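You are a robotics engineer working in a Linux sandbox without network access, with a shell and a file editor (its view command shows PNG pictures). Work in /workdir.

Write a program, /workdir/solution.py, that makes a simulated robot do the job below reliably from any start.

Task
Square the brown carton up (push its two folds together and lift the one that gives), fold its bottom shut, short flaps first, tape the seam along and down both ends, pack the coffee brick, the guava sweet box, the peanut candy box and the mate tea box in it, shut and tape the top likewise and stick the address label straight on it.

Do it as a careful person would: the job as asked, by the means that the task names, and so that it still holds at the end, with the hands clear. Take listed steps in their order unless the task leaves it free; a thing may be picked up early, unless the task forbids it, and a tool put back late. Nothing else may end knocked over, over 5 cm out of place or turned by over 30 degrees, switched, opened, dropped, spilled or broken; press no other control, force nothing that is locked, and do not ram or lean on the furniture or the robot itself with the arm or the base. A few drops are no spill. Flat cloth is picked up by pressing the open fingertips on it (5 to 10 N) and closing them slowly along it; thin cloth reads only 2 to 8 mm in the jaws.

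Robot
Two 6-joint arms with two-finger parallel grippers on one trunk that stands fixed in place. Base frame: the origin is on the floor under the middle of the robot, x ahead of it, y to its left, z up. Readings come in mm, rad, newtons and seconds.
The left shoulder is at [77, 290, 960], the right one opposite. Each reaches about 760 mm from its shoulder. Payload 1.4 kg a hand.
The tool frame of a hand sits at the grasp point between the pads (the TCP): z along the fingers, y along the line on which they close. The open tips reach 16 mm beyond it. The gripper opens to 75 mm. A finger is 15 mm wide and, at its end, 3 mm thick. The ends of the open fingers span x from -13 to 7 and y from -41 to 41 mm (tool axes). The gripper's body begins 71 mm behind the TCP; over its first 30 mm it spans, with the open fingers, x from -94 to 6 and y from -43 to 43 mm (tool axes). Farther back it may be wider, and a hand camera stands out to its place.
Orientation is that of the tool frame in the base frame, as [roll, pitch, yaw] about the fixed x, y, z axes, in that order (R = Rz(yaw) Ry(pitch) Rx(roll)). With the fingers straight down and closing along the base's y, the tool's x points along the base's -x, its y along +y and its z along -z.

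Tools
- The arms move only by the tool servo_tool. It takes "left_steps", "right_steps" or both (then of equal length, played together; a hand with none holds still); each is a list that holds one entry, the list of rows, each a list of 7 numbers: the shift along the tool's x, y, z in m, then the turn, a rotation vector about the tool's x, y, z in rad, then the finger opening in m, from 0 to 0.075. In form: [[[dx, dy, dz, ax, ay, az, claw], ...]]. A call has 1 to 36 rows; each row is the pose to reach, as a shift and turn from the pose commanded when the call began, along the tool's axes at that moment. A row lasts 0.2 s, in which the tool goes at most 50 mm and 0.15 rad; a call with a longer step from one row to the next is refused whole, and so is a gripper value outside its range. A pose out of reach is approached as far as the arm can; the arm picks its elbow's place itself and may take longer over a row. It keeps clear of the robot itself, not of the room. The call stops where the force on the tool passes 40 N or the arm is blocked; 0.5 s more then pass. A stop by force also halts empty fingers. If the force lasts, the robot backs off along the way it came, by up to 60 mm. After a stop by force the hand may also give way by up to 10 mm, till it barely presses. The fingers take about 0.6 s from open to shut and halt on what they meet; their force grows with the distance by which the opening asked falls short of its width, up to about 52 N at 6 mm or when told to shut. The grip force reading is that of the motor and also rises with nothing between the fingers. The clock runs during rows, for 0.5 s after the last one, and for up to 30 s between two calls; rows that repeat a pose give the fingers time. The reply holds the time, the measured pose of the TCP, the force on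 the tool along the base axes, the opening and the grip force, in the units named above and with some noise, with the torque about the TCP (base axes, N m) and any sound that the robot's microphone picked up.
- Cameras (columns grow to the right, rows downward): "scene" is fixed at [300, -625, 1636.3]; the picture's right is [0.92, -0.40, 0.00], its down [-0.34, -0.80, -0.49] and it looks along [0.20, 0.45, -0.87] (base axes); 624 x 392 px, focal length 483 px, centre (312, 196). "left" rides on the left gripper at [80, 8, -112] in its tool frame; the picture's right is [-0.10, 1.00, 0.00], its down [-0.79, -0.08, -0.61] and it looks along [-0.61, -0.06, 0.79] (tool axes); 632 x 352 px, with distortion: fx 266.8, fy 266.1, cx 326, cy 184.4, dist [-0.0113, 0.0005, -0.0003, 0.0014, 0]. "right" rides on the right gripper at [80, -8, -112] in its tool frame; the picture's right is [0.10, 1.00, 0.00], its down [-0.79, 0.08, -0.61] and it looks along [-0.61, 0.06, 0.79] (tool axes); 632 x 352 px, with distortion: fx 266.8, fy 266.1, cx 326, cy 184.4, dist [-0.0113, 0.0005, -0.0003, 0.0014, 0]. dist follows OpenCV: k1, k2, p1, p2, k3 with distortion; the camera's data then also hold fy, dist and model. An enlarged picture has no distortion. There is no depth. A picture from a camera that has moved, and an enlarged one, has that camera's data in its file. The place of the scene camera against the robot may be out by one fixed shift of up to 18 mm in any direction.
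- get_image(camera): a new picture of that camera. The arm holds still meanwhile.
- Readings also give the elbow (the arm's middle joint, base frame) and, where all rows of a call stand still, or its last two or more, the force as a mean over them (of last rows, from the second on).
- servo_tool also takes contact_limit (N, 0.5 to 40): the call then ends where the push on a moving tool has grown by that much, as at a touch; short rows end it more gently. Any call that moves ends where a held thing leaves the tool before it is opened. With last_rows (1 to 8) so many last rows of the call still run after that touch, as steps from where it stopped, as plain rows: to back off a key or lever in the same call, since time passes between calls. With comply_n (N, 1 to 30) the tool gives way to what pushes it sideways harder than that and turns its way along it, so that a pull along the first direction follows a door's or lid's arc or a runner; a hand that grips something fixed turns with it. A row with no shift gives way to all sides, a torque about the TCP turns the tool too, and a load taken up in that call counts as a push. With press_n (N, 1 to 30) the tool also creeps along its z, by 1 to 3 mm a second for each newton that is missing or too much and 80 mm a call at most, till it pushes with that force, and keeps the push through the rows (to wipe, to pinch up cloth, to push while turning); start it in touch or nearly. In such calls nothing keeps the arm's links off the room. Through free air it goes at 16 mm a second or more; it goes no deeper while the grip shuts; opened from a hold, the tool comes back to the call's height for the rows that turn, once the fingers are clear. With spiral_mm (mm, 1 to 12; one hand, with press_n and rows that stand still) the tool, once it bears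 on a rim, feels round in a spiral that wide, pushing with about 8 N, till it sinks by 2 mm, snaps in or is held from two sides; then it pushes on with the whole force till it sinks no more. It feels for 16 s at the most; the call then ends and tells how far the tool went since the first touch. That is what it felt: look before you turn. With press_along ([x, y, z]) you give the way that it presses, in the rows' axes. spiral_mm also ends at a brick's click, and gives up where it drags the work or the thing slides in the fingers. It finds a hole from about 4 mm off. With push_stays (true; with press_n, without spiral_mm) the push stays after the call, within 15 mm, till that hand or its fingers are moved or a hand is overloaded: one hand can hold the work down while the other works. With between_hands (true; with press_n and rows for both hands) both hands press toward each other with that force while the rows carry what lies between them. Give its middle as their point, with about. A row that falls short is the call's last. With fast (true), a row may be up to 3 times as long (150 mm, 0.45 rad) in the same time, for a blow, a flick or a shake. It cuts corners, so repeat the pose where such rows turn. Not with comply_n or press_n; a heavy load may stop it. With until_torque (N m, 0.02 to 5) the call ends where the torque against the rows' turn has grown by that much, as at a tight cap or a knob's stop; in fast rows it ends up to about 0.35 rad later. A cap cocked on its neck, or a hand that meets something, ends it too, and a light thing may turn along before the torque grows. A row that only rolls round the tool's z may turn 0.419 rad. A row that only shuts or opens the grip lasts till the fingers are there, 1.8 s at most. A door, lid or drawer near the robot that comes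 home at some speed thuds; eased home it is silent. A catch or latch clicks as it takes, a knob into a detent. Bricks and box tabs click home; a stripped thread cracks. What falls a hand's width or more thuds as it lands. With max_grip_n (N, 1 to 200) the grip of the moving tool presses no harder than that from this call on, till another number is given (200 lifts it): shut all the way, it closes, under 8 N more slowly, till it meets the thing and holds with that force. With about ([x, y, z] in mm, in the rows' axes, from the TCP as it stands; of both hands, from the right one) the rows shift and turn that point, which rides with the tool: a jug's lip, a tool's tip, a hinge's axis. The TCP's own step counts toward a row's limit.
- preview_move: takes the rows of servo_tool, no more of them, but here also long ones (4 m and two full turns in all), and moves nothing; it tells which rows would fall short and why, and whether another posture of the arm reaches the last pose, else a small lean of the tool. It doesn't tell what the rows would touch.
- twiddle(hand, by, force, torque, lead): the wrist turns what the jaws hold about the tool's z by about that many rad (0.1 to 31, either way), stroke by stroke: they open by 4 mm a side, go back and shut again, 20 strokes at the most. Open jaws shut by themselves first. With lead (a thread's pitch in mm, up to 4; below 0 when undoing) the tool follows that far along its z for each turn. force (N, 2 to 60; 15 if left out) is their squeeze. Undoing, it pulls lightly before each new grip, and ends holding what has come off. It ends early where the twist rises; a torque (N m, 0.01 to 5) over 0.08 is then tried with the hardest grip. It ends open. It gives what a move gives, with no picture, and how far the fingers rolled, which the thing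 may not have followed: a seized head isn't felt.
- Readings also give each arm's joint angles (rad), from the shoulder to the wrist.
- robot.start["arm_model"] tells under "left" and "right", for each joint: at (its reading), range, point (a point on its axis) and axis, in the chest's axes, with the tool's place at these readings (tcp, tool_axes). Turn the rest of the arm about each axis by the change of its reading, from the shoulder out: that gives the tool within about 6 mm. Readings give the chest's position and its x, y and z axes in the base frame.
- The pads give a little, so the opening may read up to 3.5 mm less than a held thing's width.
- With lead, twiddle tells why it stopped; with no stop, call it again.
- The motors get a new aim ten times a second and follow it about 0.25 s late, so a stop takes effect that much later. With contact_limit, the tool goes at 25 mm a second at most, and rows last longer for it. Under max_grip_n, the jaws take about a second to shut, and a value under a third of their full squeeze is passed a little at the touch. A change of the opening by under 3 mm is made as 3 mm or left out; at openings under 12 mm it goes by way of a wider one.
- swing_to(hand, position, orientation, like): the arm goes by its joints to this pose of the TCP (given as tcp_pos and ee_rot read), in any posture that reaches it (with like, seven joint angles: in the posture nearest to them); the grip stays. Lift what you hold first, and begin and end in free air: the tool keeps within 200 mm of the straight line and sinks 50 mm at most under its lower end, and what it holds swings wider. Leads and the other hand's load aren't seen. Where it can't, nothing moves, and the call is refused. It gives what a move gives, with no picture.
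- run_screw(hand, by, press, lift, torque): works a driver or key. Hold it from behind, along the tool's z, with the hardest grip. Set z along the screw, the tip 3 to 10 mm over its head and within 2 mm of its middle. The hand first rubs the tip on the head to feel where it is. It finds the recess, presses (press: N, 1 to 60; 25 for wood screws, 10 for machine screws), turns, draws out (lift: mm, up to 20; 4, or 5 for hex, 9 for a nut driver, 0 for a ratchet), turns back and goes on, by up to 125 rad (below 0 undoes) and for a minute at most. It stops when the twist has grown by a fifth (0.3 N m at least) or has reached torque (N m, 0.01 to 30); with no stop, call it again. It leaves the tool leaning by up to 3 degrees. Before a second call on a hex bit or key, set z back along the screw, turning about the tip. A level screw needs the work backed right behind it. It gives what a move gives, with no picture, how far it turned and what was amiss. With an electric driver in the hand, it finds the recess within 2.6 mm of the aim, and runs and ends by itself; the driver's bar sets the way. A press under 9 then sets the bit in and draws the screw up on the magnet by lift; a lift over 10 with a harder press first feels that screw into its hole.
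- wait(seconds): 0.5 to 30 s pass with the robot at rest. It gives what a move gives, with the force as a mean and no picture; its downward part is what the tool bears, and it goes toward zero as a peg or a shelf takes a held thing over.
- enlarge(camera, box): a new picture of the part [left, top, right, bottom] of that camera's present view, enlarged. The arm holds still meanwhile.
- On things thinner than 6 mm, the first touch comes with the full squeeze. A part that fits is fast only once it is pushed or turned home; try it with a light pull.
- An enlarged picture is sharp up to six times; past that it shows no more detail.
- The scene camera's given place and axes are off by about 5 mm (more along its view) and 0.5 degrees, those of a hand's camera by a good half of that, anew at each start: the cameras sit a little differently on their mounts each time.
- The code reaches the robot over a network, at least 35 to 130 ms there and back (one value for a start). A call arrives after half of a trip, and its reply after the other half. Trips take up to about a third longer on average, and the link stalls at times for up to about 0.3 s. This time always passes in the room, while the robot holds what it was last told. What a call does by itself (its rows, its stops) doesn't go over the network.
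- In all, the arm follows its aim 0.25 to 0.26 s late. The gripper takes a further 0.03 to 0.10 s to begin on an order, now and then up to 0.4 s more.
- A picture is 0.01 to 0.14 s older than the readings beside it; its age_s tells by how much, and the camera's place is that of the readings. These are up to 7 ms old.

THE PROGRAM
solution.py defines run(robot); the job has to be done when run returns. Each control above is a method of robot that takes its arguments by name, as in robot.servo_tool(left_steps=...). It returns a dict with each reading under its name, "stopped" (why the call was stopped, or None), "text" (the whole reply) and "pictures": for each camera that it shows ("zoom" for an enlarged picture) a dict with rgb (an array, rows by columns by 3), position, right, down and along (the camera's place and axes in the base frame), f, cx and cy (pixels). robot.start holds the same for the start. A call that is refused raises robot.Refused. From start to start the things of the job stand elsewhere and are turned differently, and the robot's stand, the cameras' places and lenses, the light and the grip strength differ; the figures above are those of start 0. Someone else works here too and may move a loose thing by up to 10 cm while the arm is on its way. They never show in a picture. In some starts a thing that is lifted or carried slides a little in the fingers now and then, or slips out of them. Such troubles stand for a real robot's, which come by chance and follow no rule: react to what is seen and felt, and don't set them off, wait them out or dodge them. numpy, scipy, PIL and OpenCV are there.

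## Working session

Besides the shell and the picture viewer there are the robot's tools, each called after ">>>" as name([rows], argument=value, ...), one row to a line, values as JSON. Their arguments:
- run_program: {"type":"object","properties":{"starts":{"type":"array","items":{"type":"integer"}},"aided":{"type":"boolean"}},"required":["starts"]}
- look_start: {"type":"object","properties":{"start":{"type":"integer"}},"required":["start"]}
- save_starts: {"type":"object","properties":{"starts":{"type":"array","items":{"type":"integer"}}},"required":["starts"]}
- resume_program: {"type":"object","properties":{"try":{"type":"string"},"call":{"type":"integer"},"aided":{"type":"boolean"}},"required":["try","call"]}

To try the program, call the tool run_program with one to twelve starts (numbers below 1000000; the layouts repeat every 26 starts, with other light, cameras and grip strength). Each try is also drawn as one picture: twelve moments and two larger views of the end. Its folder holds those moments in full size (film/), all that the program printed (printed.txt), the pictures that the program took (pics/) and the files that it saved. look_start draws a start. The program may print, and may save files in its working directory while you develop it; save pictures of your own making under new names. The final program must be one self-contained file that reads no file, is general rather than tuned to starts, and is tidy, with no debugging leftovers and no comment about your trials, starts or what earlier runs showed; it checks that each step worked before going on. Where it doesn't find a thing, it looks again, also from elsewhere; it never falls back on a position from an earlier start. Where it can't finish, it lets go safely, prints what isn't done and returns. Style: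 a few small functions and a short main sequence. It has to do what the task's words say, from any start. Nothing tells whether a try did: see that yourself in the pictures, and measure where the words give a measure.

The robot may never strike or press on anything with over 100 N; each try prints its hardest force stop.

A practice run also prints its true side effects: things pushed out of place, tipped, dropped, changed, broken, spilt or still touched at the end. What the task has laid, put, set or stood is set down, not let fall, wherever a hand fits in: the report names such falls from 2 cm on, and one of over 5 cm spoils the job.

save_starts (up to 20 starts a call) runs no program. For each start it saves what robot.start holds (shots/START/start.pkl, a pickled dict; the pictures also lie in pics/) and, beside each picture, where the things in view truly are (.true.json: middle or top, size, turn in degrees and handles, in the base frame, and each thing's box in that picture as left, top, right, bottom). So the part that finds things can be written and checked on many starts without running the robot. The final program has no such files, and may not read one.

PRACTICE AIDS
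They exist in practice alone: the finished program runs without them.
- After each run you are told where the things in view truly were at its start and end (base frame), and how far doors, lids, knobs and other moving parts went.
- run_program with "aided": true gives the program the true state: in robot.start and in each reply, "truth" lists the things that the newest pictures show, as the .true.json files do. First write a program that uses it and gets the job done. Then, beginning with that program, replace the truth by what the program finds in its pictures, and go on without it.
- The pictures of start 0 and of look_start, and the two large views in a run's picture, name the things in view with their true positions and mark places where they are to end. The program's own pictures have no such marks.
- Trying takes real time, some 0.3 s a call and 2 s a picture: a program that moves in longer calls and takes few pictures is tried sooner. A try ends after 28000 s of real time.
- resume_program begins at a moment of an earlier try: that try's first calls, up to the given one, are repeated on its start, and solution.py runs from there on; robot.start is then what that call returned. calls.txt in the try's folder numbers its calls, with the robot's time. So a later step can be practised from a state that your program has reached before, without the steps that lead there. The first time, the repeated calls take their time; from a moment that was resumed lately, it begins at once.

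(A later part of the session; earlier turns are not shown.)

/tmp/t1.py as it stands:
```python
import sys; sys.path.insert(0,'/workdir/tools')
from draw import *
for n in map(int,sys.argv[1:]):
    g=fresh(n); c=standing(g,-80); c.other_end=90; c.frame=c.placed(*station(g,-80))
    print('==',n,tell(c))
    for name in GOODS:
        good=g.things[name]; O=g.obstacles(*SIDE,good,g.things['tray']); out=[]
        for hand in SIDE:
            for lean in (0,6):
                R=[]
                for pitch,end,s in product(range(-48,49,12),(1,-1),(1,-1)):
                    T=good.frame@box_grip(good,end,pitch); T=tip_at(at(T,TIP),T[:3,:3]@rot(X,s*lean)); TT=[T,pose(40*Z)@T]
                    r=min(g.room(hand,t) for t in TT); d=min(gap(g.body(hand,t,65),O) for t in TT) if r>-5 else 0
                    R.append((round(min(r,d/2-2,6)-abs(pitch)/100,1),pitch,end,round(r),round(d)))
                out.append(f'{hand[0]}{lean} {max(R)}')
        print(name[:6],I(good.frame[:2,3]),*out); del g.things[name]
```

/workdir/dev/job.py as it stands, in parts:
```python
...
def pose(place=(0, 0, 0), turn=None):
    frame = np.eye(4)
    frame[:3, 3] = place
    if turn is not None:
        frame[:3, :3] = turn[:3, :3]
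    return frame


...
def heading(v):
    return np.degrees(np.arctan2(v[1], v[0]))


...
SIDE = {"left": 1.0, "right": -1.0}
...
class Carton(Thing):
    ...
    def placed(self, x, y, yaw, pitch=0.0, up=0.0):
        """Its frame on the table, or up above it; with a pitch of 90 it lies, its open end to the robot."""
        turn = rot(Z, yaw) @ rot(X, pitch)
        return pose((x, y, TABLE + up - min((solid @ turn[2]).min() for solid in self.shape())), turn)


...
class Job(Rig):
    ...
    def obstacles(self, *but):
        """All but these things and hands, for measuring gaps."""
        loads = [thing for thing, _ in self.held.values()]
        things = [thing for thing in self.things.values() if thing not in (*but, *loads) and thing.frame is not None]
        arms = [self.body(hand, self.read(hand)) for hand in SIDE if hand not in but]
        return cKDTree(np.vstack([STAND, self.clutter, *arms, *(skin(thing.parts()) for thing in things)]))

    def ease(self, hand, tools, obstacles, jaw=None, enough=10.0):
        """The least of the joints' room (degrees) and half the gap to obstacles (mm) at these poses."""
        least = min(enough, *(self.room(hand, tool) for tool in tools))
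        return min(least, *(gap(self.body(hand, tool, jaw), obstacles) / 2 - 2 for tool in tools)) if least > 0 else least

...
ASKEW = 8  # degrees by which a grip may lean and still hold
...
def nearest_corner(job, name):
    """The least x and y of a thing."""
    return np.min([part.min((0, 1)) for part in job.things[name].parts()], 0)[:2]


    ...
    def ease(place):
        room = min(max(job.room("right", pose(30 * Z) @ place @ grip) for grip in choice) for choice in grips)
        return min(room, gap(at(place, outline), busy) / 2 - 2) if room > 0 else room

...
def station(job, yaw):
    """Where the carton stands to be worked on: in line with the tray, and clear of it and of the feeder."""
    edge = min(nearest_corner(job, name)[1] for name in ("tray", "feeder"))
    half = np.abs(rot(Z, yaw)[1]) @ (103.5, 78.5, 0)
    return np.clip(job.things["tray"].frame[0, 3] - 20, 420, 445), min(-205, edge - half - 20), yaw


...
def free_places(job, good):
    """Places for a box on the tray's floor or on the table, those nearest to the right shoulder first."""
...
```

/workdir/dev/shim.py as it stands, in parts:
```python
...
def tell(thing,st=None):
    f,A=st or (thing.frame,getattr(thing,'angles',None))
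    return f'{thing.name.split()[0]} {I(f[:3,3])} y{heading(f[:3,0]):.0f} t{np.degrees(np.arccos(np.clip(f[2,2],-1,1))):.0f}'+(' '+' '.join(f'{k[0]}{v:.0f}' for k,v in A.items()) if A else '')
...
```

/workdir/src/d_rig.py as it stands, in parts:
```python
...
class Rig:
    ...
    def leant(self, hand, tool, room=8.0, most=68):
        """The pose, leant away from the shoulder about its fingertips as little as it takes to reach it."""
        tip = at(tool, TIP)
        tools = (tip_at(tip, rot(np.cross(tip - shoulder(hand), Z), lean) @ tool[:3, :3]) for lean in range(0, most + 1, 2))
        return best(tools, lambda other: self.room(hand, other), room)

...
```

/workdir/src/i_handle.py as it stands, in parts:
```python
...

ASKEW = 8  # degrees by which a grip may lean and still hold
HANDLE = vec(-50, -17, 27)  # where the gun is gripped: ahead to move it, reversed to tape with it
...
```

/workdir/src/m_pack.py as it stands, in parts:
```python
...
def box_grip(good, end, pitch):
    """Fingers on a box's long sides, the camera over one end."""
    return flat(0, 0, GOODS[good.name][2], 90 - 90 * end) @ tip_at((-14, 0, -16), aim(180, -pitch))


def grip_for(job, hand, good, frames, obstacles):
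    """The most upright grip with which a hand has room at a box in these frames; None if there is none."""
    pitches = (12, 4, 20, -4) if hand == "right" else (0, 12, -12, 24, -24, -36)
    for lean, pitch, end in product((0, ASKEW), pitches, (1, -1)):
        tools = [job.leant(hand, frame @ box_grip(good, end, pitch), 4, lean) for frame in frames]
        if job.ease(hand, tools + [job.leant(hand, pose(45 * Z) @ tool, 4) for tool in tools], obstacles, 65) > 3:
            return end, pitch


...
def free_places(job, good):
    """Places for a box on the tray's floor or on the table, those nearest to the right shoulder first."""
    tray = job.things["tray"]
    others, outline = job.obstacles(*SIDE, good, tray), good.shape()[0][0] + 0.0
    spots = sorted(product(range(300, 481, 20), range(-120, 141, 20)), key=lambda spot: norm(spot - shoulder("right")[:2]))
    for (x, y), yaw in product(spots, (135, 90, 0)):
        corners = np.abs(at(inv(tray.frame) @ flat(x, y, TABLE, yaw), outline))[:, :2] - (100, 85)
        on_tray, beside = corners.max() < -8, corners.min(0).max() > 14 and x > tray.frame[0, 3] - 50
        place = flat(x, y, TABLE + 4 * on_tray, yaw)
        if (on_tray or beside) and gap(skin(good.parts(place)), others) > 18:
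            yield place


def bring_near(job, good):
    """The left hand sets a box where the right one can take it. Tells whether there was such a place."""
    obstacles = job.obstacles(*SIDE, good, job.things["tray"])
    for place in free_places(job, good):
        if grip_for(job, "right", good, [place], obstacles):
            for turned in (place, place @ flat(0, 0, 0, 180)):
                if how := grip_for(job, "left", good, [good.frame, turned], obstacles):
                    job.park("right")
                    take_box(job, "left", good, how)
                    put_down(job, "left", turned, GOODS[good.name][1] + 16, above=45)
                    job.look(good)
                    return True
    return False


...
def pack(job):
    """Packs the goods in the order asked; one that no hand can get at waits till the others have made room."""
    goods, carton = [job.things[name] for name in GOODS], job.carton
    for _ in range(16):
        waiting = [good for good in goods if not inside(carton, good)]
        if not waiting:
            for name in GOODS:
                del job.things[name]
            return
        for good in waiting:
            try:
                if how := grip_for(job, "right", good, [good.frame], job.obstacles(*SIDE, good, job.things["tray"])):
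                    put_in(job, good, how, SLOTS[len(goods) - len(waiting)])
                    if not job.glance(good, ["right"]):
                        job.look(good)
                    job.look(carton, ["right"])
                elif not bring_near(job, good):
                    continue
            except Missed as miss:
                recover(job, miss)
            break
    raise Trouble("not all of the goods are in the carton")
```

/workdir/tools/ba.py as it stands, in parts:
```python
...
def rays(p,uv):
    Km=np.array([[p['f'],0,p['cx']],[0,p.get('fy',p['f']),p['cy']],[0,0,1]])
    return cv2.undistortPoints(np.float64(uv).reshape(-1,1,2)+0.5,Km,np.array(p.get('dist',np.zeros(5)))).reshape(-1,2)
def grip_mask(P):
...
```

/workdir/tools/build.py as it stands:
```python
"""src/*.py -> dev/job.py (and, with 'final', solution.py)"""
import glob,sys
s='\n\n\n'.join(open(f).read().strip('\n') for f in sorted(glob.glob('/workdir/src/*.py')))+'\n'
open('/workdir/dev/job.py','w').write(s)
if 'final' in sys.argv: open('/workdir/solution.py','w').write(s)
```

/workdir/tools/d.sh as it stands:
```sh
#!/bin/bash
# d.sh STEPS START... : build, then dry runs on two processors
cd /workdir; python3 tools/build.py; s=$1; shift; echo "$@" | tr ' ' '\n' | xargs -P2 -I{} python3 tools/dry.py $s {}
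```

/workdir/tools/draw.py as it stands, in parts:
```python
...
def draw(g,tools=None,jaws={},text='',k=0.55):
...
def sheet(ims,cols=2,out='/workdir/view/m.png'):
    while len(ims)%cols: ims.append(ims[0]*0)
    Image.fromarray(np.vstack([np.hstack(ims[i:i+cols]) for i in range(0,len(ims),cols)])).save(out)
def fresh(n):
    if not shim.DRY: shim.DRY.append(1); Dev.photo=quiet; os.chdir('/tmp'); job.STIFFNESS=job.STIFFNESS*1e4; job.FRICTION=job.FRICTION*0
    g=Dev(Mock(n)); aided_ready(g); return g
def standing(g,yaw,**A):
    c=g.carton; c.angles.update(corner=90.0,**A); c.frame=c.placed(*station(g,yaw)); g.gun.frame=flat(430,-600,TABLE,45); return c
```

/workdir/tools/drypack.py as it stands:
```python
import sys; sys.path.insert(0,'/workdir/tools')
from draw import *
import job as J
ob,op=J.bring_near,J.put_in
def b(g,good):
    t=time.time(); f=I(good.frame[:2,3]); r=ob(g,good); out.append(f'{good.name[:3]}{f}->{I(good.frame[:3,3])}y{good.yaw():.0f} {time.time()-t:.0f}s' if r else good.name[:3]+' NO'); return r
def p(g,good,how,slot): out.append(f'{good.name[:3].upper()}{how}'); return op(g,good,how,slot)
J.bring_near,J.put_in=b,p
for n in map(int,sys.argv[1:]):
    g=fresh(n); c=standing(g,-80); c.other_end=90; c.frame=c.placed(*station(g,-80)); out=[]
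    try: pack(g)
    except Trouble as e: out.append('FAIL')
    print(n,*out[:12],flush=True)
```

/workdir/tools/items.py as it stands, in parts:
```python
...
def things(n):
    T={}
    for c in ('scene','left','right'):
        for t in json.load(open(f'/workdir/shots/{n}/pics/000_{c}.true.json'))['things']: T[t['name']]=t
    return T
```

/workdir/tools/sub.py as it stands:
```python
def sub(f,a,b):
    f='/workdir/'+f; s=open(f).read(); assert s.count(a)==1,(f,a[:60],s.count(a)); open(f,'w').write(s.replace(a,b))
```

```bash
cd /workdir; cat src/l_tape.py src/n_label.py; python3 - <<'E'
import sys; sys.path.insert(0,'tools')
from sub import sub
sub('src/m_pack.py','def grip_for(job, hand, good, frames, obstacles):','def grip_for(job, hand, good, frames, obstacles, leans=(0, ASKEW)):')
sub('src/m_pack.py','''product((0, ASKEW), pitches, (1, -1)):
        tools = [job.leant(hand, frame @ box_grip(good, end, pitch), 4, lean) for frame in frames]
        if job.ease(hand, tools + [job.leant(hand, pose(45 * Z) @ tool, 4) for tool in tools], obstacles, 65) > 3:''','''product(leans, pitches, (1, -1)):
        tools = (job.leant(hand, pose(up * Z) @ frame @ box_grip(good, end, pitch), 4, most)
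                 for up, most in ((0, lean), (45, 20)) for frame in frames)
        if all(job.ease(hand, [tool], obstacles, 65) > 3 for tool in tools):''')
sub('src/m_pack.py','if grip_for(job, "right", good, [place], obstacles):','if grip_for(job, "right", good, [place], obstacles, [ASKEW // 2]):')
E
python3 tools/build.py; time (timeout 280 python3 tools/drypack.py 0 3 8 12 5 11 > /tmp/o1 & timeout 280 python3 tools/drypack.py 14 18 19 22 23 24 > /tmp/o2; wait); cat /tmp/o1 /tmp/o2 | sed -E 's/\([0-9,-]+\)->/>/g; s/,7[0-9]+\)/)/g; s/ [0-9]s//g; s/, /,/g'
```

```text
# ---------------------------------------------------------------- taping

FLEX = 4.0  # by how much the roller is read deeper than it lies when it presses


def seam(carton):
    """The frame in the middle of the shut end; the tape is drawn along its x."""
    return carton.frame @ flat(0, 0, 54, 180)


def hold_shut(job):
    """The left hand gathers both long flaps between its open fingers, and presses them down."""
    tool = seam(job.carton) @ tip_at((30, 0, 0), aim(180, 55))
    job.travel("left", pose(80 * Z) @ tool, 75)
    job.settle("left")
    job.go("left", pose(40 * Z) @ tool, speed=40)
    job.go("left", pose(15 * Z) @ tool, 55, speed=30)
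    job.go("left", loaded("left", pose(2 * Z) @ tool, -24 * Z), speed=30)
    job.carton.angles.update(near=90.0, far=90.0)


def hold_aside(job):
    """The left hand makes way for the gun, and goes on pressing beside the seam."""
    line = seam(job.carton)
    tool = line @ tip_at((10, -56, 2), aim(138, 65, -90))
    job.go("left", pose(25 * Z + 20 * line[:3, 0]) @ job.read("left"), speed=80)
    job.go("left", pose(25 * Z) @ tool, 0)
    job.go("left", loaded("left", tool, -24 * Z), speed=40)


def gun_at(job, x, z, lean, push=(0, 0, 0), off=(0, 0, 0)):
    """The right hand's pose for the roller to lie at a place by the seam, and to push there."""
    line = seam(job.carton)
    frame = line @ pose(vec(x, 0, z) + off, rot(Y, -lean) @ axes(Y, -Z)) @ pose(-ROLLER)
    return loaded("right", job.carrying("right", frame), line[:3, :3] @ push, at(job.held["right"][1], ROLLER))


def hover(job, *places):
    job.go("right", [gun_at(job, *place) for place in places], speed=60, spin=30, hold=1)
    job.settle("right", at(job.held["right"][1], ROLLER))


def roll(job, inward, force, places):
    """Presses the tape on, place by place, and harder where no rip is heard from the roll.
    Tells for each place whether the tape took, and how far the face has given way."""
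    off, took = FLEX * inward, []
    job.heard.clear()
    for x, z, lean in places:
        for more in (0, 1, 2.5):
            job.go("right", gun_at(job, x, z, lean, (force + more) * inward, off), speed=25, spin=25, hold=1)
            error = at(inv(seam(job.carton)) @ job.gun.frame, ROLLER) - (x, 0, z)
            off = np.where(inward, np.clip(error, -15, 15), np.clip(off - 0.6 * error, -25, 25))
            if job.heard.count("rip") > sum(took):
                break
        took.append(job.heard.count("rip") > sum(took))
    return took, off @ inward - FLEX


def draw_tape(job):
    """Rolls the tape up the right end, along the seam and down the left end. Tells where it took."""
    top = [(x, 12.5, np.interp(x, (-30, 45, 90), (0, -16, -32))) for x in range(-90, 91, 20)]
    job.travel("right", gun_at(job, -165, 10, 12))
    hover(job, (-136, -47, 12))
    took, slid = roll(job, X, 4.5, [(-116, z, 12) for z in (-47, -30, -12)])
    job.carton.frame = job.carton.frame @ pose(-slid * X)
    hover(job, (-126, -8, 12), (-122, 25, 5), (-90, 25, 0))
    took += roll(job, -Z, 7, top[:4])[0]
    hold_aside(job)
    took += roll(job, -Z, 7, top[4:])[0]
    hover(job, (92, 26, -36), (134, 22, -54), (132, -12, -56))
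    for heights in ((-12,), (-30, -49)):  # lifted between them, as the roller would catch under the flaps' edge
        took += roll(job, -X, 4.5, [(116, z, -56) for z in heights])[0]
        job.go("right", [gun_at(job, 130, z, -56) for z in (heights[-1], -30)], speed=50)
    job.go("right", gun_at(job, 150, 50, -40), speed=60)
    job.go("left", job.raised("left", job.read("left") @ pose(-40 * Z), 30))
    return took


def tape(job):
    carton, gun, taped = job.carton, job.gun, np.zeros(16, bool)

    def shut():
        return min(carton.angles["near"], carton.angles["far"]) > 82

    def act():
        hold_shut(job)
        job.look(carton, ["right"])
        if not shut():
            raise Missed("the long flaps didn't shut")
        park = gun.frame
        take(job, "right", gun, REVERSED, 60, 21)
        job.shift("right", 60 * Z, speed=100)
        taped[draw_tape(job)] = True
        job.travel("left", job.watching("left", carton), 75)
        put_down(job, "right", park, 60)

    move_gun(job, gun_aside(job, [skin([drum(*carton.frame[:2, 3], 250, (740, 760))])], [AHEAD, [REVERSED]]))
    persist(job, carton, lambda: shut() and taped.all(), act)
# ---------------------------------------------------------------- the label

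LABEL_GRIP = tip_at((-33, 0, 0), aim(0, 68, 90))


def label_place(carton):
    """On the near long flap, lengthwise."""
    return carton.frame @ flat(0, -34, 54, 0)


def dab(job, place, x):
    tool = tip_at(at(place, (x, 0, 0)), aim(10))
    job.go("right", [pose(max(0, 15 - job.read("right")[2, 3] + tool[2, 3]) * Z) @ job.read("right"), pose(12 * Z) @ tool], speed=70)
    job.go("right", loaded("right", tool, -7 * Z), speed=30)


def stick_label(job):
    label, place = job.label, label_place(job.carton)
    along = label.frame[:3, 0]
    take(job, "left", label, LABEL_GRIP, 36, 0, way_in=-45 * (label.frame @ LABEL_GRIP)[:3, 2])
    job.shift("left", 30 * Z - 60 * along, speed=40)
    tool = job.carrying("left", pose(5 * Z) @ place)
    job.travel("left", pose(60 * Z) @ tool)
    job.go("left", pose(25 * Z) @ tool, speed=50)
    job.settle("left")
    job.go("left", tool, speed=40)
    job.travel("right", tip_at(at(place, (32, 0, 60)), aim(10)), 30)
    dab(job, place, 32)
    job.let_go("left")
    job.grip("left", 16)
    job.go("left", pose(5 * Z - 30 * place[:3, 0]) @ tool, speed=30)
    job.go("left", pose(30 * Z - 70 * place[:3, 0]) @ tool)
    job.park("left")
    for x in (10, -15, -38):
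        dab(job, place, x)
    job.shift("right", 70 * Z)
    label.frame = place


def label_carton(job):
    persist(job, job.label, lambda: near_to(job.label.frame, label_place(job.carton), 25, 10), lambda: stick_label(job))
0 cof NO gua NO PEA(-1,-4) cof>(400,60)y90 COF(-1,-4) gua>(400,60)y90 GUA(-1,-4) mat>(420,-40)y90 MAT(-1,20)
3 cof>(420,-40)y-90 COF(1,20) GUA(1,-4) pea>(420,-40)y-90 PEA(1,20) MAT(-1,12)
8 cof>(320,140)y135 COF(1,12) GUA(1,12) pea>(400,-60)y180 PEA(1,-4) MAT(1,12)
12 cof NO GUA(1,4) cof>(420,20)y-90 COF(1,-4) pea>(420,0)y-0 PEA(-1,4) mat>(420,0)y-0 MAT(-1,4)
5 COF(1,4) GUA(1,12) PEA(1,4) MAT(1,12)
11 COF(-1,12) gua NO PEA(-1,12) gua>(322,-21)y0 GUA(-1,12) MAT(-1,-4)
14 COF(1,4) GUA(1,12) pea>(420,-40)y-90 PEA(1,12) mat>(420,-40)y-90 MAT(1,12)
18 COF(-1,12) gua>(400,0)y-0 GUA(-1,4) PEA(-1,-4) mat>(360,20)y-90 MAT(1,12)
19 COF(-1,-4) gua NO PEA(-1,4) gua>(380,40)y-0 GUA(-1,4) mat>(380,40)y-0 MAT(-1,4)
22 COF(-1,4) gua>(420,-40)y-0 GUA(-1,4) PEA(-1,-4) mat>(400,-40)y-90 MAT(1,12)
23 COF(1,4) GUA(1,12) pea>(400,0)y-90 PEA(1,4) mat>(420,-40)y-0 MAT(-1,4)
24 cof NO GUA(1,-4) cof NO pea NO mat NO cof NO pea NO mat NO cof NO pea NO mat NO cof NO
real	1m14.109s
user	2m20.546s
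sys	0m0.186s
```

```bash
cd /workdir; cat > /tmp/t3.py <<'E'
import sys; sys.path.insert(0,'/workdir/tools')
from draw import *
g=fresh(24); c=standing(g,-80); c.other_end=90; c.frame=c.placed(*station(g,-80))
for t in g.things.values(): print(tell(t),end='; ')
del g.things['guava sweet box']; good=g.things['coffee brick']; O=g.obstacles(*SIDE,good,g.things['tray']); print()
for p in list(free_places(g,good))[:14]: print(I(p[:3,3]),round(heading(p[:3,0])),grip_for(g,'right',good,[p],O,[4]),grip_for(g,'right',good,[p],O,[8]),grip_for(g,'left',good,[p],O),grip_for(g,'left',good,[good.frame],O))
sheet([draw(g)],1)
E
python3 /tmp/t3.py
```

```text
carton (445,-205,794) y-80 t0 n0 r0 f0 l0 c90; tape (430,-600,740) y45 t0; tray (479,114,740) y-89 t0; feeder (657,115,740) y-3 t0; label (624,117,815) y-3 t0; coffee (435,163,744) y-87 t0; guava (437,63,744) y-92 t0; peanut (521,164,744) y-90 t0; mate (523,64,744) y-86 t0; 
(440,-40,740) 90 None (-1, 20) (1, -36) (1, 0)
(440,-40,740) 0 None None None (1, 0)
(460,-40,740) 0 None None None (1, 0)
(480,-40,740) 0 None None None (1, 0)
(440,60,744) 90 None (-1, -4) (1, 0) (1, 0)
(440,80,744) 90 None None (1, 0) (1, 0)
(440,100,744) 90 None None (1, 0) (1, 0)
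(440,120,744) 90 None None (1, 0) (1, 0)
(440,120,744) 0 None None (-1, 0) (1, 0)
(440,140,744) 90 None None (1, 0) (1, 0)
(440,140,744) 0 None None (-1, 0) (1, 0)
```

View /workdir/view/m.png

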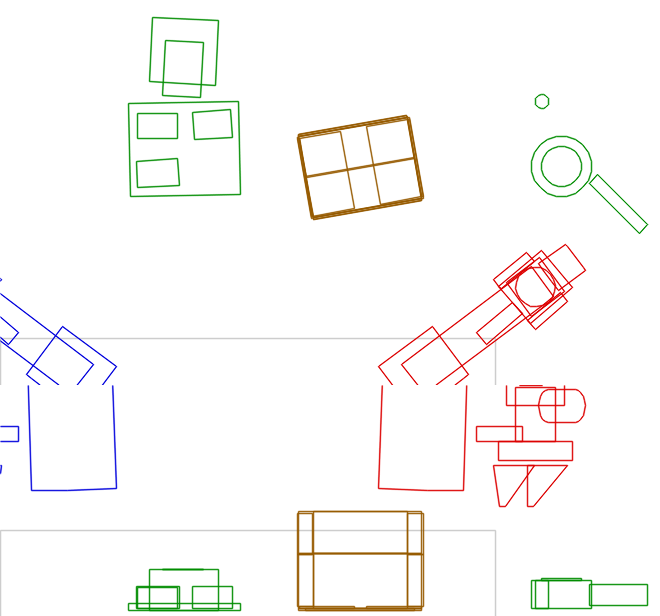

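```bash
cd /workdir; python3 - <<'E'
import sys; sys.path.insert(0,'tools')
from sub import sub
sub('src/i_handle.py','ASKEW = 8 ','ASKEW = 10 ')
sub('src/m_pack.py','''    for place in free_places(job, good):
        if grip_for(job, "right", good, [place], obstacles, [ASKEW // 2]):''','''    for lean, place in product((2, 6), free_places(job, good)):
        if grip_for(job, "right", good, [place], obstacles, [lean]):''')
sub('src/m_pack.py','and x > tray.frame[0, 3] - 50','and x > nearest_corner(job, "tray")[0] + 5')
sub('src/m_pack.py','leans=(0, ASKEW)','leans=(0, 6, ASKEW)')
E
python3 tools/build.py; (timeout 900 python3 tools/drypack.py 24 0 1 2 3 4 6 7 8 9 10 11 12 > /tmp/o1 & timeout 900 python3 tools/drypack.py 13 14 15 16 17 18 19 20 21 22 23 25 > /tmp/o2; wait); cat /tmp/o1 /tmp/o2 | sed -E 's/\([0-9,-]+\)->/>/g; s/,7[0-9]+\)/)/g; s/ [0-9]+s//g; s/\([-0-9]+, [-0-9]+\)//g; s/y-?[0-9]+//g'
```

```text
24 cof>(400,-40) COF GUA pea>(440,60) PEA mat>(440,60) MAT
0 cof NO gua NO PEA cof>(400,60) COF gua>(400,60) GUA mat>(400,60) MAT
1 cof>(340,-40) COF GUA pea>(340,-40) PEA mat>(340,-40) MAT
2 cof>(340,-40) COF GUA pea>(340,-40) PEA MAT
3 cof>(360,-40) COF GUA pea>(360,-40) PEA MAT
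4 cof>(360,-40) COF GUA pea>(360,-20) PEA mat>(360,-20) MAT
6 COF GUA PEA MAT
7 cof NO GUA cof>(320,100) COF pea>(320,100) PEA MAT
8 cof>(300,140) COF GUA pea>(400,-60) PEA MAT
9 COF gua>(460,40) GUA PEA MAT
10 COF GUA pea>(300,-60) PEA MAT
11 COF gua NO PEA gua>(322,-21) GUA MAT
12 COF GUA pea>(420,0) PEA mat>(420,0) MAT
13 cof>(320,-40) COF GUA pea>(320,-40) PEA MAT
14 COF GUA pea>(420,-40) PEA mat>(420,-40) MAT
15 cof>(320,-40) COF GUA pea>(320,-40) PEA MAT
16 COF GUA pea>(380,20) PEA mat NO mat NO mat NO mat NO mat NO mat NO mat NO mat NO
17 cof>(340,-40) COF GUA pea>(340,-40) PEA mat>(340,-40) MAT
18 COF gua>(400,0) GUA PEA mat>(360,20) MAT
19 COF gua NO PEA gua>(380,40) GUA mat>(380,40) MAT
20 COF GUA PEA mat>(360,20) MAT
21 cof NO GUA cof>(360,60) COF pea>(360,60) PEA MAT
22 COF gua>(420,-40) GUA PEA mat>(400,-40) MAT
23 COF GUA pea>(400,0) PEA MAT
25 COF GUA pea>(360,60) PEA MAT
```

```bash
cd /workdir; sed -i 's/for lean in (0,6)/for lean in (0,10)/' /tmp/t1.py; python3 /tmp/t1.py 16 | sed 's/np.float64//g' | sed -n '1p;5p'; python3 - <<'E'
import sys; sys.path.insert(0,'/workdir/tools')
from draw import *
g=fresh(16)
for t in g.things.values(): print(tell(t),end='; ')
E
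```

```text
== 16 carton (420,-205,794) y-80 t0 n0 r0 f0 l0 c90
mate t (469,9) l0 ((1.7), -12, -1, 22, 8) l10 ((3.5), -12, -1, 40, 11) r0 ((-1.5), 0, -1, -1, 3) r10 ((1.9), 0, 1, 19, 8)
carton (428,-303,746) y-110 t90 n0 r0 f0 l0 c2; tape (472,-588,740) y0 t0; tray (426,58,740) y-90 t0; feeder (595,64,740) y6 t0; label (562,61,815) y6 t0; coffee (383,108,744) y-88 t0; guava (383,8,744) y-93 t0; peanut (469,109,744) y-91 t0; mate (469,9,744) y-87 t0; 
```

```bash
cd /workdir; python3 - <<'E'
import sys; sys.path.insert(0,'tools')
from sub import sub
sub('src/m_pack.py','frames, obstacles, leans=(0, 6, ASKEW)):','frames, obstacles, least, leans=(0, 6, ASKEW)):')
sub('src/m_pack.py','obstacles, 65) > 3 for','obstacles, 65) > least for')
sub('src/m_pack.py','def bring_near(job, good):','def bring_near(job, good, least):')
sub('src/m_pack.py','''    for lean, place in product((2, 6), free_places(job, good)):
        if grip_for(job, "right", good, [place], obstacles, [lean]):''','''    if not grip_for(job, "left", good, [good.frame], obstacles, least):
        return False
    for lean, place in product((2, 6), free_places(job, good)):
        if grip_for(job, "right", good, [place], obstacles, 3, [lean]):''')
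sub('src/m_pack.py','[good.frame, turned], obstacles):','[good.frame, turned], obstacles, least):')
sub('src/m_pack.py','        for good in waiting:','        for least, good in product((3, 1), waiting):')
sub('src/m_pack.py','job.obstacles(*SIDE, good, job.things["tray"])):','job.obstacles(*SIDE, good, job.things["tray"]), least):')
sub('src/m_pack.py','elif not bring_near(job, good):','elif not bring_near(job, good, least):')
E
python3 tools/build.py; (timeout 900 python3 tools/drypack.py 16 | cut -c1-200 & tools/d.sh 0-9 3; wait); cat solution.py
```

```text
== 3 fold_flapsT:fold_flaps R carton 4 | fold_long_flap:1128 L 2 j4 | tape:tape R 2 j3 | stick_label:1447 L feeder 4 | dab:1440 hands 2 | pics 103 | real 57 s, sim 895 s, 391 calls
import sys; sys.path.insert(0,'/workdir/dev')
from shim import *
def run(robot): runner(robot, range(0,10))Traceback (most recent call last):
  File "/workdir/tools/drypack.py", line 11, in <module>
    try: pack(g)
         ~~~~^^^
  File "/workdir/dev/job.py", line 1419, in pack
    elif not bring_near(job, good, least):
             ~~~~~~~~~~^^^^^^^^^^^^^^^^^^
TypeError: b() takes 2 positional arguments but 3 were given
```

```bash
cd /workdir; sed -i 's/def b(g,good):/def b(g,good,l):/; s/r=ob(g,good)/r=ob(g,good,l)/' tools/drypack.py; (timeout 900 python3 tools/drypack.py 16 | cut -c1-200 & tools/d.sh 0-9 18; wait); df -h /workdir | tail -1; du -sh runs; cat tools/l.sh
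```

```text
16 COF(1, -4) GUA(1, 4) pea(469,109)->(380,20,748)y90 2s PEA(-1, 4) mat NO mat(469,9)->(380,20,748)y-90 1s MAT(1, 4)
== 18 fold_flapsT:fold_flaps R carton 4 | fold_long_flap:1128 L 3 j4 | takeT:821 L carton 0 | stick_label:1447 L feeder 3 | stick_labelT:1449 L carton 3 | dab:1440 hands 2 | pics 108 | real 55 s, sim 915 s, 396 calls
/dev/vda        252G  2.8G   79G   4% /
971M	runs
#!/bin/bash
# l.sh [RUNPREFIX] : logs of the last run
cd /workdir; n=${1:-$(ls runs | sort -V | tail -1 | cut -c1-3)}; for d in runs/$n*; do echo "== $d"; grep -v '^ *\(File\|~\|\^\|return\|raise\|(aided\)' $d/log.txt | tail -${2:-60} | cut -c1-${3:-200}; done
```

>>> run_program(starts=[3,6,10,18,16], aided=true)

```text
start 3: the program ran to its end; ended at 463 s after 237 calls; force stops 0; side effects: none; picture: runs/086_start3/film.png
truly, at the start (base frame, mm): brown carton middle [510.0, -150.0, 742.0], turned -90.0 degrees; coffee brick middle [400.0, 189.0, 764.0], turned -79.0 degrees; brown carton inside top [465.0, -150.0, 818.0], turned -90.0 degrees; guava sweet box middle [417.0, 90.0, 761.0], turned -84.0 degrees; peanut candy box middle [485.0, 203.0, 763.0], turned -82.0 degrees; mate tea box middle [502.0, 105.0, 764.0], turned -78.0 degrees; address label middle [622.0, 100.0, 815.0], turned -90.0 degrees; pantry tray middle [451.0, 147.0, 746.0], turned -81.0 degrees; brown carton left bottom flap middle [425.0, -125.0, 748.0], turned to 0.0 degrees (shut 90.0, open 0.0); brown carton front bottom flap middle [421.0, -150.0, 742.0], turned to 0.0 degrees (shut 90.0, open 0.0); brown carton back bottom flap middle [421.0, -300.0, 751.0], turned to 0.0 degrees (shut 90.0, open 0.0); brown carton right bottom flap middle [425.0, -325.0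, 744.0], turned to -0.0 degrees (shut 90.0, open 0.0); brown carton left wall middle [510.0, -125.0, 748.0], turned to 2.0 degrees (shut 90.0, open 0.0); brown carton back wall middle [510.0, -300.0, 751.0], turned to 178.0 degrees (shut 90.0, open 0.0); label feeder middle [655.0, 100.0, 777.0], turned -90.0 degrees; brown carton right wall middle [510.0, -325.0, 744.0], turned to 2.0 degrees (shut 90.0, open 0.0)
truly, at the end (base frame, mm): brown carton middle [448.0, -73.0, 866.0], turned -76.0 degrees; coffee brick middle [400.0, 189.0, 764.0], turned -78.0 degrees; guava sweet box middle [417.0, 91.0, 761.0], turned -83.0 degrees; mate tea box middle [502.0, 105.0, 764.0], turned -77.0 degrees; address label middle [622.0, 100.0, 815.0], turned -90.0 degrees; brown carton front bottom flap middle [477.0, -65.0, 940.0], turned to 53.2 degrees (shut 90.0, open 0.0); brown carton left bottom flap middle [506.0, 4.0, 914.0], turned to 88.8 degrees (shut 90.0, open 0.0); brown carton right bottom flap middle [540.0, -119.0, 914.0], turned to 88.8 degrees (shut 90.0, open 0.0); brown carton back bottom flap middle [569.0, -49.0, 940.0], turned to 52.6 degrees (shut 90.0, open 0.0); brown carton right wall middle [548.0, -156.0, 866.0], turned to 87.4 degrees (shut 90.0, open 0.0); brown carton front top flap middle [448.0, -73.0, 778.0], turned to 0.4 degrees (shut 90.0, open 0.0); brown carton back wall middle [598.0, -42.0, 866.0], turned to 92.6 degrees (shut 90.0, open 0.0); brown carton right top flap middle [548.0, -156.0, 782.0], turned to 0.0 degrees (shut 90.0, open 0.0); pantry tray middle [451.0, 147.0, 746.0], turned -80.0 degrees; red tape gun middle [548.0, -554.0, 769.0], turned 46.0 degrees; label feeder middle [655.0, 100.0, 777.0], turned -90.0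 degrees
truly, parts that move: brown carton left bottom flap turns from 90 (shut) to 0 (open) degrees: 0 at the start, 0 to 144.1 on the way, 88.8 at the end; brown carton front bottom flap turns from 90 (shut) to 0 (open) degrees: 0 at the start, -1.5 to 90.3 on the way, 53.2 at the end; brown carton back bottom flap turns from 90 (shut) to 0 (open) degrees: 0 at the start, -11.4 to 90.3 on the way, 52.6 at the end; brown carton right bottom flap turns from 90 (shut) to 0 (open) degrees: -0 at the start, -0.1 to 135.9 on the way, 88.8 at the end; brown carton left wall turns from 90 (shut) to 0 (open) degrees: 2 at the start, 2 to 135 on the way, 87.4 at the end; brown carton back wall turns from 90 (shut) to 0 (open) degrees: 178 at the start, 45 to 178 on the way, 92.6 at the end; brown carton right wall turns from 90 (shut) to 0 (open) degrees: 2 at the start, 2 to 135 on the way, 87.4 at the end; brown carton left top flap turns from 90 (shut) to 0 (open) degrees: 0 at the start, 0 to 1.3 on the way, 1.3 at the end
Once more, as the long flaps didn't shut.
Once more, as the long flaps didn't shut.
Once more, as the tape gun slipped out of the fingers.

start 6: the program ran to its end; ended at 960 s after 490 calls; force stops 0; side effects: none; picture: runs/086_start6/film.png
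truly, at the start (base frame, mm): brown carton middle [410.0, -250.0, 742.0], turned -90.0 degrees; coffee brick middle [404.0, 14.0, 764.0], turned 99.0 degrees; brown carton inside top [365.0, -250.0, 818.0], turned -90.0 degrees; guava sweet box middle [391.0, 113.0, 761.0], turned 94.0 degrees; peanut candy box middle [319.0, 3.0, 763.0], turned 96.0 degrees; mate tea box middle [306.0, 102.0, 764.0], turned 100.0 degrees; address label middle [522.0, 0.0, 815.0], turned -90.0 degrees; brown carton left bottom flap middle [325.0, -225.0, 748.0], turned to 0.0 degrees (shut 90.0, open 0.0); brown carton front bottom flap middle [321.0, -250.0, 742.0], turned to 0.0 degrees (shut 90.0, open 0.0); brown carton left wall middle [410.0, -225.0, 748.0], turned to 2.0 degrees (shut 90.0, open 0.0); brown carton back bottom flap middle [321.0, -400.0, 751.0], turned to 0.0 degrees (shut 90.0, open 0.0); brown carton left top flap middle [495.0, -225.0, 748.0], turned to 0.0 degrees (shut 90.0, open 0.0); brown carton back wall middle [410.0, -400.0, 751.0], turned to 178.0 degrees (shut 90.0, open 0.0); brown carton front top flap middle [499.0, -250.0, 742.0], turned to 0.0 degrees (shut 90.0, open 0.0); brown carton back top flap middle [499.0, -400.0, 751.0], turned to 0.0 degrees (shut 90.0, open 0.0); pantry tray middle [355.0, 58.0, 746.0], turned 97.0 degrees
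truly, at the end (base frame, mm): brown carton middle [499.0, -169.0, 792.0], turned -54.0 degrees; address label middle [392.0, -225.0, 845.0], turned -137.0 degrees; red tape gun middle [441.0, -597.0, 769.0], turned 45.0 degrees; brown carton right wall middle [497.0, -297.0, 792.0], turned to 89.9 degrees (shut 90.0, open 0.0); brown carton back wall middle [375.0, -259.0, 792.0], turned to 90.1 degrees (shut 90.0, open 0.0); brown carton right top flap middle [475.0, -266.0, 839.0], turned to 89.9 degrees (shut 90.0, open 0.0); brown carton back top flap middle [406.0, -237.0, 843.0], turned to 90.3 degrees (shut 90.0, open 0.0)
truly, parts that move: brown carton left bottom flap turns from 90 (shut) to 0 (open) degrees: 0 at the start, 0 to 125 on the way, 89.7 at the end; brown carton front bottom flap turns from 90 (shut) to 0 (open) degrees: 0 at the start, -1.8 to 90.3 on the way, 90 at the end; brown carton left wall turns from 90 (shut) to 0 (open) degrees: 2 at the start, 2 to 135 on the way, 89.9 at the end; brown carton back bottom flap turns from 90 (shut) to 0 (open) degrees: 0 at the start, -11.7 to 90.3 on the way, 90 at the end; brown carton left top flap turns from 90 (shut) to 0 (open) degrees: 0 at the start, -1.3 to 114.3 on the way, 89.9 at the end; brown carton back wall turns from 90 (shut) to 0 (open) degrees: 178 at the start, 45 to 178 on the way, 90.1 at the end; brown carton front top flap turns from 90 (shut) to 0 (open) degrees: 0 at the start, -17.9 to 90.3 on the way, 90.2 at the end; brown carton back top flap turns from 90 (shut) to 0 (open) degrees: 0 at the start, -0.6 to 90.3 on the way, 90.3 at the end
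Once more, as the fingers didn't get hold of the tape gun.
Once more, as the fingers didn't get hold of the tape gun.
Once more, as the fingers didn't get hold of the tape gun.
Once more, as the fingers didn't get hold of the tape gun.

start 10: the program ran to its end; ended at 1066 s after 510 calls; force stops 0; side effects: none; picture: runs/086_start10/film.png
truly, at the start (base frame, mm): brown carton middle [394.0, -170.0, 742.0], turned -98.0 degrees; coffee brick middle [339.0, 158.0, 764.0], turned -101.0 degrees; brown carton inside top [350.0, -164.0, 818.0], turned -98.0 degrees; guava sweet box middle [316.0, 60.0, 761.0], turned -106.0 degrees; peanut candy box middle [422.0, 139.0, 763.0], turned -104.0 degrees; mate tea box middle [400.0, 41.0, 764.0], turned -100.0 degrees; address label middle [526.0, 20.0, 815.0], turned -90.0 degrees; brown carton left bottom flap middle [314.0, -134.0, 748.0], turned to 0.0 degrees (shut 90.0, open 0.0); brown carton front bottom flap middle [306.0, -158.0, 742.0], turned to 0.0 degrees (shut 90.0, open 0.0); brown carton left wall middle [398.0, -146.0, 748.0], turned to 2.0 degrees (shut 90.0, open 0.0); brown carton back bottom flap middle [285.0, -306.0, 751.0], turned to 0.0 degrees (shut 90.0, open 0.0); brown carton back wall middle [373.0, -319.0, 751.0], turned to 178.0 degrees (shut 90.0, open 0.0); brown carton right bottom flap middle [286.0, -332.0, 744.0], turned to -0.0 degrees (shut 90.0, open 0.0); brown carton right wall middle [370.0, -344.0, 744.0], turned to 2.0 degrees (shut 90.0, open 0.0); brown carton left top flap middle [482.0, -158.0, 748.0], turned to 0.0 degrees (shut 90.0, open 0.0); brown carton front top flap middle [482.0, -183.0, 742.0], turned to 0.0 degrees (shut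 90.0, open 0.0)
truly, at the end (base frame, mm): brown carton middle [473.0, -157.0, 792.0], turned -49.0 degrees; address label middle [390.0, -230.0, 845.0], turned -140.0 degrees; red tape gun middle [426.0, -595.0, 769.0], turned 18.0 degrees; brown carton back wall middle [358.0, -259.0, 792.0], turned to 90.4 degrees (shut 90.0, open 0.0)
truly, parts that move: brown carton left bottom flap turns from 90 (shut) to 0 (open) degrees: 0 at the start, 0 to 128.7 on the way, 89.7 at the end; brown carton front bottom flap turns from 90 (shut) to 0 (open) degrees: 0 at the start, -2.4 to 90.3 on the way, 90 at the end; brown carton left wall turns from 90 (shut) to 0 (open) degrees: 2 at the start, 2 to 135 on the way, 89.6 at the end; brown carton back bottom flap turns from 90 (shut) to 0 (open) degrees: 0 at the start, -11.4 to 90.3 on the way, 90 at the end; brown carton back wall turns from 90 (shut) to 0 (open) degrees: 178 at the start, 45 to 178 on the way, 90.4 at the end; brown carton right bottom flap turns from 90 (shut) to 0 (open) degrees: -0 at the start, -0.4 to 131.7 on the way, 89.7 at the end; brown carton right wall turns from 90 (shut) to 0 (open) degrees: 2 at the start, 2 to 135 on the way, 89.6 at the end; brown carton left top flap turns from 90 (shut) to 0 (open) degrees: 0 at the start, -1.4 to 112.7 on the way, 89.9 at the end

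start 18: the program ran to its end; ended at 1362 s after 692 calls; force stops 0; side effects: none; picture: runs/086_start18/film.png
truly, at the start (base frame, mm): brown carton middle [411.0, -346.0, 742.0], turned 20.0 degrees; coffee brick middle [377.0, -12.0, 764.0], turned 9.0 degrees; brown carton inside top [427.0, -388.0, 818.0], turned 20.0 degrees; guava sweet box middle [476.0, 0.0, 761.0], turned 4.0 degrees; peanut candy box middle [366.0, 74.0, 763.0], turned 6.0 degrees; mate tea box middle [466.0, 86.0, 764.0], turned 10.0 degrees; address label middle [572.0, 0.0, 815.0], turned -90.0 degrees; brown carton left wall middle [388.0, -355.0, 748.0], turned to 2.0 degrees (shut 90.0, open 0.0); brown carton left top flap middle [358.0, -275.0, 748.0], turned to 0.0 degrees (shut 90.0, open 0.0); brown carton front top flap middle [381.0, -263.0, 742.0], turned to 0.0 degrees (shut 90.0, open 0.0); brown carton left bottom flap middle [417.0, -435.0, 748.0], turned to 0.0 degrees (shut 90.0, open 0.0); brown carton front bottom flap middle [442.0, -430.0, 742.0], turned to 0.0 degrees (shut 90.0, open 0.0); brown carton back wall middle [552.0, -294.0, 751.0], turned to 178.0 degrees (shut 90.0, open 0.0); brown carton back top flap middle [521.0, -211.0, 751.0], turned to 0.0 degrees (shut 90.0, open 0.0); brown carton back bottom flap middle [583.0, -378.0, 751.0], turned to 0.0 degrees (shut 90.0, open 0.0); brown carton right top flap middle [546.0, -206.0, 744.0], turned to -0.0 degrees (shut 90.0, open 0.0)
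truly, at the end (base frame, mm): brown carton middle [461.0, -164.0, 792.0], turned -47.0 degrees; address label middle [383.0, -233.0, 845.0], turned -140.0 degrees; red tape gun middle [464.0, -558.0, 769.0], turned -5.0 degrees; brown carton back wall middle [348.0, -268.0, 792.0], turned to 90.3 degrees (shut 90.0, open 0.0); brown carton right top flap middle [448.0, -263.0, 839.0], turned to 90.0 degrees (shut 90.0, open 0.0); brown carton back top flap middle [377.0, -242.0, 843.0], turned to 90.3 degrees (shut 90.0, open 0.0); brown carton right wall middle [474.0, -291.0, 792.0], turned to 89.7 degrees (shut 90.0, open 0.0)
truly, parts that move: brown carton left wall turns from 90 (shut) to 0 (open) degrees: 2 at the start, 2 to 135 on the way, 89.7 at the end; brown carton left top flap turns from 90 (shut) to 0 (open) degrees: 0 at the start, 0 to 111.7 on the way, 90 at the end; brown carton front top flap turns from 90 (shut) to 0 (open) degrees: 0 at the start, -12.5 to 90.3 on the way, 90.2 at the end; brown carton left bottom flap turns from 90 (shut) to 0 (open) degrees: 0 at the start, 0 to 126.4 on the way, 89.7 at the end; brown carton front bottom flap turns from 90 (shut) to 0 (open) degrees: 0 at the start, -1.5 to 90.3 on the way, 90 at the end; brown carton back wall turns from 90 (shut) to 0 (open) degrees: 178 at the start, 45 to 178 on the way, 90.3 at the end; brown carton back top flap turns from 90 (shut) to 0 (open) degrees: 0 at the start, -3.5 to 90.3 on the way, 90.3 at the end; brown carton back bottom flap turns from 90 (shut) to 0 (open) degrees: 0 at the start, -12.3 to 90.3 on the way, 90 at the end
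Once more, as the carton is no longer where it was.

start 16: the program ran to its end; ended at 871 s after 452 calls; force stops 0; side effects: none; picture: runs/086_start16/film.png
truly, at the start (base frame, mm): brown carton middle [454.0, -233.0, 742.0], turned -110.0 degrees; coffee brick middle [383.0, 108.0, 764.0], turned -88.0 degrees; brown carton inside top [412.0, -217.0, 818.0], turned -110.0 degrees; guava sweet box middle [383.0, 8.0, 761.0], turned -93.0 degrees; peanut candy box middle [469.0, 109.0, 763.0], turned -91.0 degrees; mate tea box middle [469.0, 9.0, 764.0], turned -87.0 degrees; address label middle [562.0, 61.0, 815.0], turned -84.0 degrees; brown carton left bottom flap middle [383.0, -180.0, 748.0], turned to 0.0 degrees (shut 90.0, open 0.0); brown carton front bottom flap middle [371.0, -202.0, 742.0], turned to 0.0 degrees (shut 90.0, open 0.0); brown carton left wall middle [463.0, -209.0, 748.0], turned to 2.0 degrees (shut 90.0, open 0.0); brown carton back bottom flap middle [319.0, -343.0, 751.0], turned to 0.0 degrees (shut 90.0, open 0.0); brown carton right bottom flap middle [314.0, -368.0, 744.0], turned to -0.0 degrees (shut 90.0, open 0.0); brown carton back wall middle [402.0, -374.0, 751.0], turned to 178.0 degrees (shut 90.0, open 0.0); brown carton left top flap middle [542.0, -238.0, 748.0], turned to 0.0 degrees (shut 90.0, open 0.0); brown carton front top flap middle [537.0, -263.0, 742.0], turned to 0.0 degrees (shut 90.0, open 0.0); brown carton right wall middle [394.0, -397.0, 744.0], turned to 2.0 degrees (shut 90.0, open 0.0)
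truly, at the end (base frame, mm): brown carton middle [472.0, -187.0, 792.0], turned -87.0 degrees; coffee brick middle [439.0, -239.0, 767.0], turned -95.0 degrees; brown carton inside top [396.0, -191.0, 748.0], turned -87.0 degrees; guava sweet box middle [430.0, -134.0, 764.0], turned 93.0 degrees; peanut candy box middle [384.0, -235.0, 766.0], turned 92.0 degrees; mate tea box middle [469.0, 8.0, 764.0], turned -87.0 degrees; address label middle [562.0, 61.0, 815.0], turned -84.0 degrees; brown carton right top flap middle [402.0, -294.0, 877.0], turned to 0.0 degrees (shut 90.0, open 0.0); brown carton back top flap middle [319.0, -197.0, 881.0], turned to 0.8 degrees (shut 90.0, open 0.0); brown carton right wall middle [401.0, -294.0, 792.0], turned to 89.3 degrees (shut 90.0, open 0.0); brown carton front top flap middle [473.0, -186.0, 881.0], turned to -1.2 degrees (shut 90.0, open 0.0); brown carton back wall middle [319.0, -197.0, 792.0], turned to 90.7 degrees (shut 90.0, open 0.0); brown carton right bottom flap middle [399.0, -255.0, 746.0], turned to 89.9 degrees (shut 90.0, open 0.0); brown carton left top flap middle [389.0, -89.0, 877.0], turned to -1.4 degrees (shut 90.0, open 0.0); brown carton back bottom flap middle [357.0, -195.0, 742.0], turned to 90.2 degrees (shut 90.0, open 0.0); brown carton front bottom flap middle [434.0, -189.0, 742.0], turned to 90.2 degrees (shut 90.0, open 0.0)
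truly, parts that move: brown carton left bottom flap turns from 90 (shut) to 0 (open) degrees: 0 at the start, 0 to 127.4 on the way, 89.9 at the end; brown carton front bottom flap turns from 90 (shut) to 0 (open) degrees: 0 at the start, -1.5 to 90.3 on the way, 90.2 at the end; brown carton left wall turns from 90 (shut) to 0 (open) degrees: 2 at the start, 2 to 135 on the way, 89.3 at the end; brown carton back bottom flap turns from 90 (shut) to 0 (open) degrees: 0 at the start, -12.3 to 90.3 on the way, 90.2 at the end; brown carton right bottom flap turns from 90 (shut) to 0 (open) degrees: -0 at the start, -0.6 to 130.4 on the way, 89.9 at the end; brown carton back wall turns from 90 (shut) to 0 (open) degrees: 178 at the start, 45 to 178 on the way, 90.7 at the end; brown carton left top flap turns from 90 (shut) to 0 (open) degrees: 0 at the start, -2.9 to 0 on the way, -1.4 at the end; brown carton front top flap turns from 90 (shut) to 0 (open) degrees: 0 at the start, -13.3 to 1.4 on the way, -1.2 at the end
```

```bash
cd /workdir; sed -n '/CK 2/,$p' runs/086_start3/log.txt | cut -c1-190 | head -40; grep -B3 'CK 2' runs/086_start3/log.txt | cut -c1-190; echo; sed -n '/CK 8/,$p' runs/086_start6/log.txt | cut -c1-190 | head -8; echo; tail -22 runs/086_start16/log.txt | head -12 | cut -c1-190
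```

```text
CK 2 call 150
[153 t=324] L13 move_gun>take:822 tape (558,-515,740) y45 t0 | was (558,-515,740)
[167 t=343] L14 tape>move_gun:858 tape (542,-537,740) y45 t0 | was (542,-540,745)
[175 t=366] L15 tape carton (442,-201,866) y-51 t0 n90 r90 f33 l90 c87 | was (431,-212,866)
PRINT Once more, as the long flaps didn't shut.
[185 t=379] L16 tape carton (436,-194,866) y-54 t0 n53 r88 f33 l89 c88 | was (442,-201,866)
  # 186 hold_shut><genexpr>:721 left hand out of reach, approached as far as the arm can: row 16 (row 16: the arm can't take that pose from this posture; short by 10.0 mm and 0.122 rad)
[195 t=397] L17 tape carton (454,-216,866) y-62 t0 n90 r90 f33 l90 c88 | was (436,-194,866)
PRINT Once more, as the long flaps didn't shut.
[204 t=409] L18 tape carton (454,-216,866) y-62 t0 n53 r88 f33 l89 c88 | was (454,-216,866)
  # 205 hold_shut><genexpr>:721 left hand out of reach, approached as far as the arm can: row 13 (row 13: the arm can't take that pose from this posture; short by 8.0 mm and 0.122 rad)
[215 t=429] L19 tape carton (448,-220,866) y-61 t0 n90 r90 f90 l90 c87 | was (454,-216,866)
[218 t=432] L20 tape>take:822 tape (542,-537,740) y45 t0 | was (542,-537,740)
  # 224 tape stopped in row 3 (right hand): the held thing left the tool; the commanded pose is now the measured one
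PRINT Once more, as the tape gun slipped out of the fingers.
[232 t=455] L21 tape>recover:804 tape (548,-554,740) y46 t0 | was (549,-530,813)
[237 t=462] L22 tape carton (523,-58,866) y-76 t0 n53 r89 f53 l89 c87 | was (448,-220,866)
Traceback (most recent call last):
  File "/workdir/dev/shim.py", line 136, in runner
    (aided_ready if i==0 and OPT['truth'] else STEPS[i][1])(g); g.save(str(i))
    ~~~~~~~~~~~~~~~~~~~~~~~~~~~~~~~~~~~~~~~~~~~~~~~~~~~~~~~^^^
  File "/workdir/dev/job.py", line 1317, in tape
    persist(job, carton, lambda: shut() and taped.all(), act)
    ~~~~~~~^^^^^^^^^^^^^^^^^^^^^^^^^^^^^^^^^^^^^^^^^^^^^^^^^^
  File "/workdir/dev/job.py", line 797, in persist
    raise Trouble(f"the {thing.name} didn't come right in {tries} tries")
job.Trouble: the carton didn't come right in 3 tries

real 623 s, sim 462 s, 237 calls
[120 t=238] L10 fold_flaps>reposition:1155 carton (436,-203,866) y-87 t0 n-1 r70 f-1 l78 c87 | was (431,-205,866)
[137 t=285] L11 shut_bottom>fold_flaps:1170 carton (436,-213,866) y-87 t0 n-1 r83 f40 l88 c92 | was (436,-203,866)
[150 t=318] L12 shut_bottom>fold_flaps:1172 carton (431,-212,866) y-49 t0 n40 r88 f31 l88 c87 | was (431,-205,866)
CK 2 call 150

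CK 8 call 447
[451 t=919] L39 move_gun>take:822 tape (441,-597,740) y45 t0 | was (440,-595,748)
  # 455 move_gun>take:829 stopped in row 2 (right hand): the force on the tool changed by as much as was asked; the commanded pose now lies on the row's line, as far along as the tool got
PRINT Once more, as the fingers didn't get hold of the tape gun.
[460 t=929] L40 put_gun_back>move_gun:858 tape (441,-597,740) y45 t0 | was (441,-597,740)
[463 t=931] L41 move_gun>take:822 tape (441,-597,740) y45 t0 | was (441,-597,740)
  # 465 move_gun>take:829 stopped in row 2 (right hand): the force on the tool changed by as much as was asked; the commanded pose now lies on the row's line, as far along as the tool got
PRINT Once more, as the fingers didn't get hold of the tape gun.

[388 t=744] L29 pack coffee (427,-239,747) y-94 t0 | was (430,-234,745)
[392 t=753] L30 pack carton (391,-190,792) y-89 t0 n1 r0 f-1 l-0 c91 | was (388,-192,792)
[396 t=763] L31 take_box>take:822 guava (383,8,744) y-93 t0 | was (383,8,744)
[408 t=787] L32 pack guava (430,-134,747) y93 t0 | was (431,-146,745)
[411 t=791] L33 pack carton (395,-192,792) y-87 t0 n1 r0 f-1 l-1 c91 | was (391,-190,792)
[415 t=800] L34 take_box>take:822 peanut (469,109,744) y-91 t0 | was (469,109,744)
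[431 t=829] L35 pack>bring_near:1372 peanut (381,32,744) y93 t0 | was (380,20,750)
[436 t=841] L36 take_box>take:822 peanut (381,32,744) y93 t0 | was (381,32,744)
  # 444 pack>put_in:1390 the right forearm leant on something, up to 7 N
  # 445 pack>put_in:1394 the right forearm leant on something, up to 9 N
  # 446 pack>put_in:1395 the right forearm leant on something, up to 8 N
[448 t=862] L37 pack peanut (384,-235,747) y92 t0 | was (374,-237,745)
```

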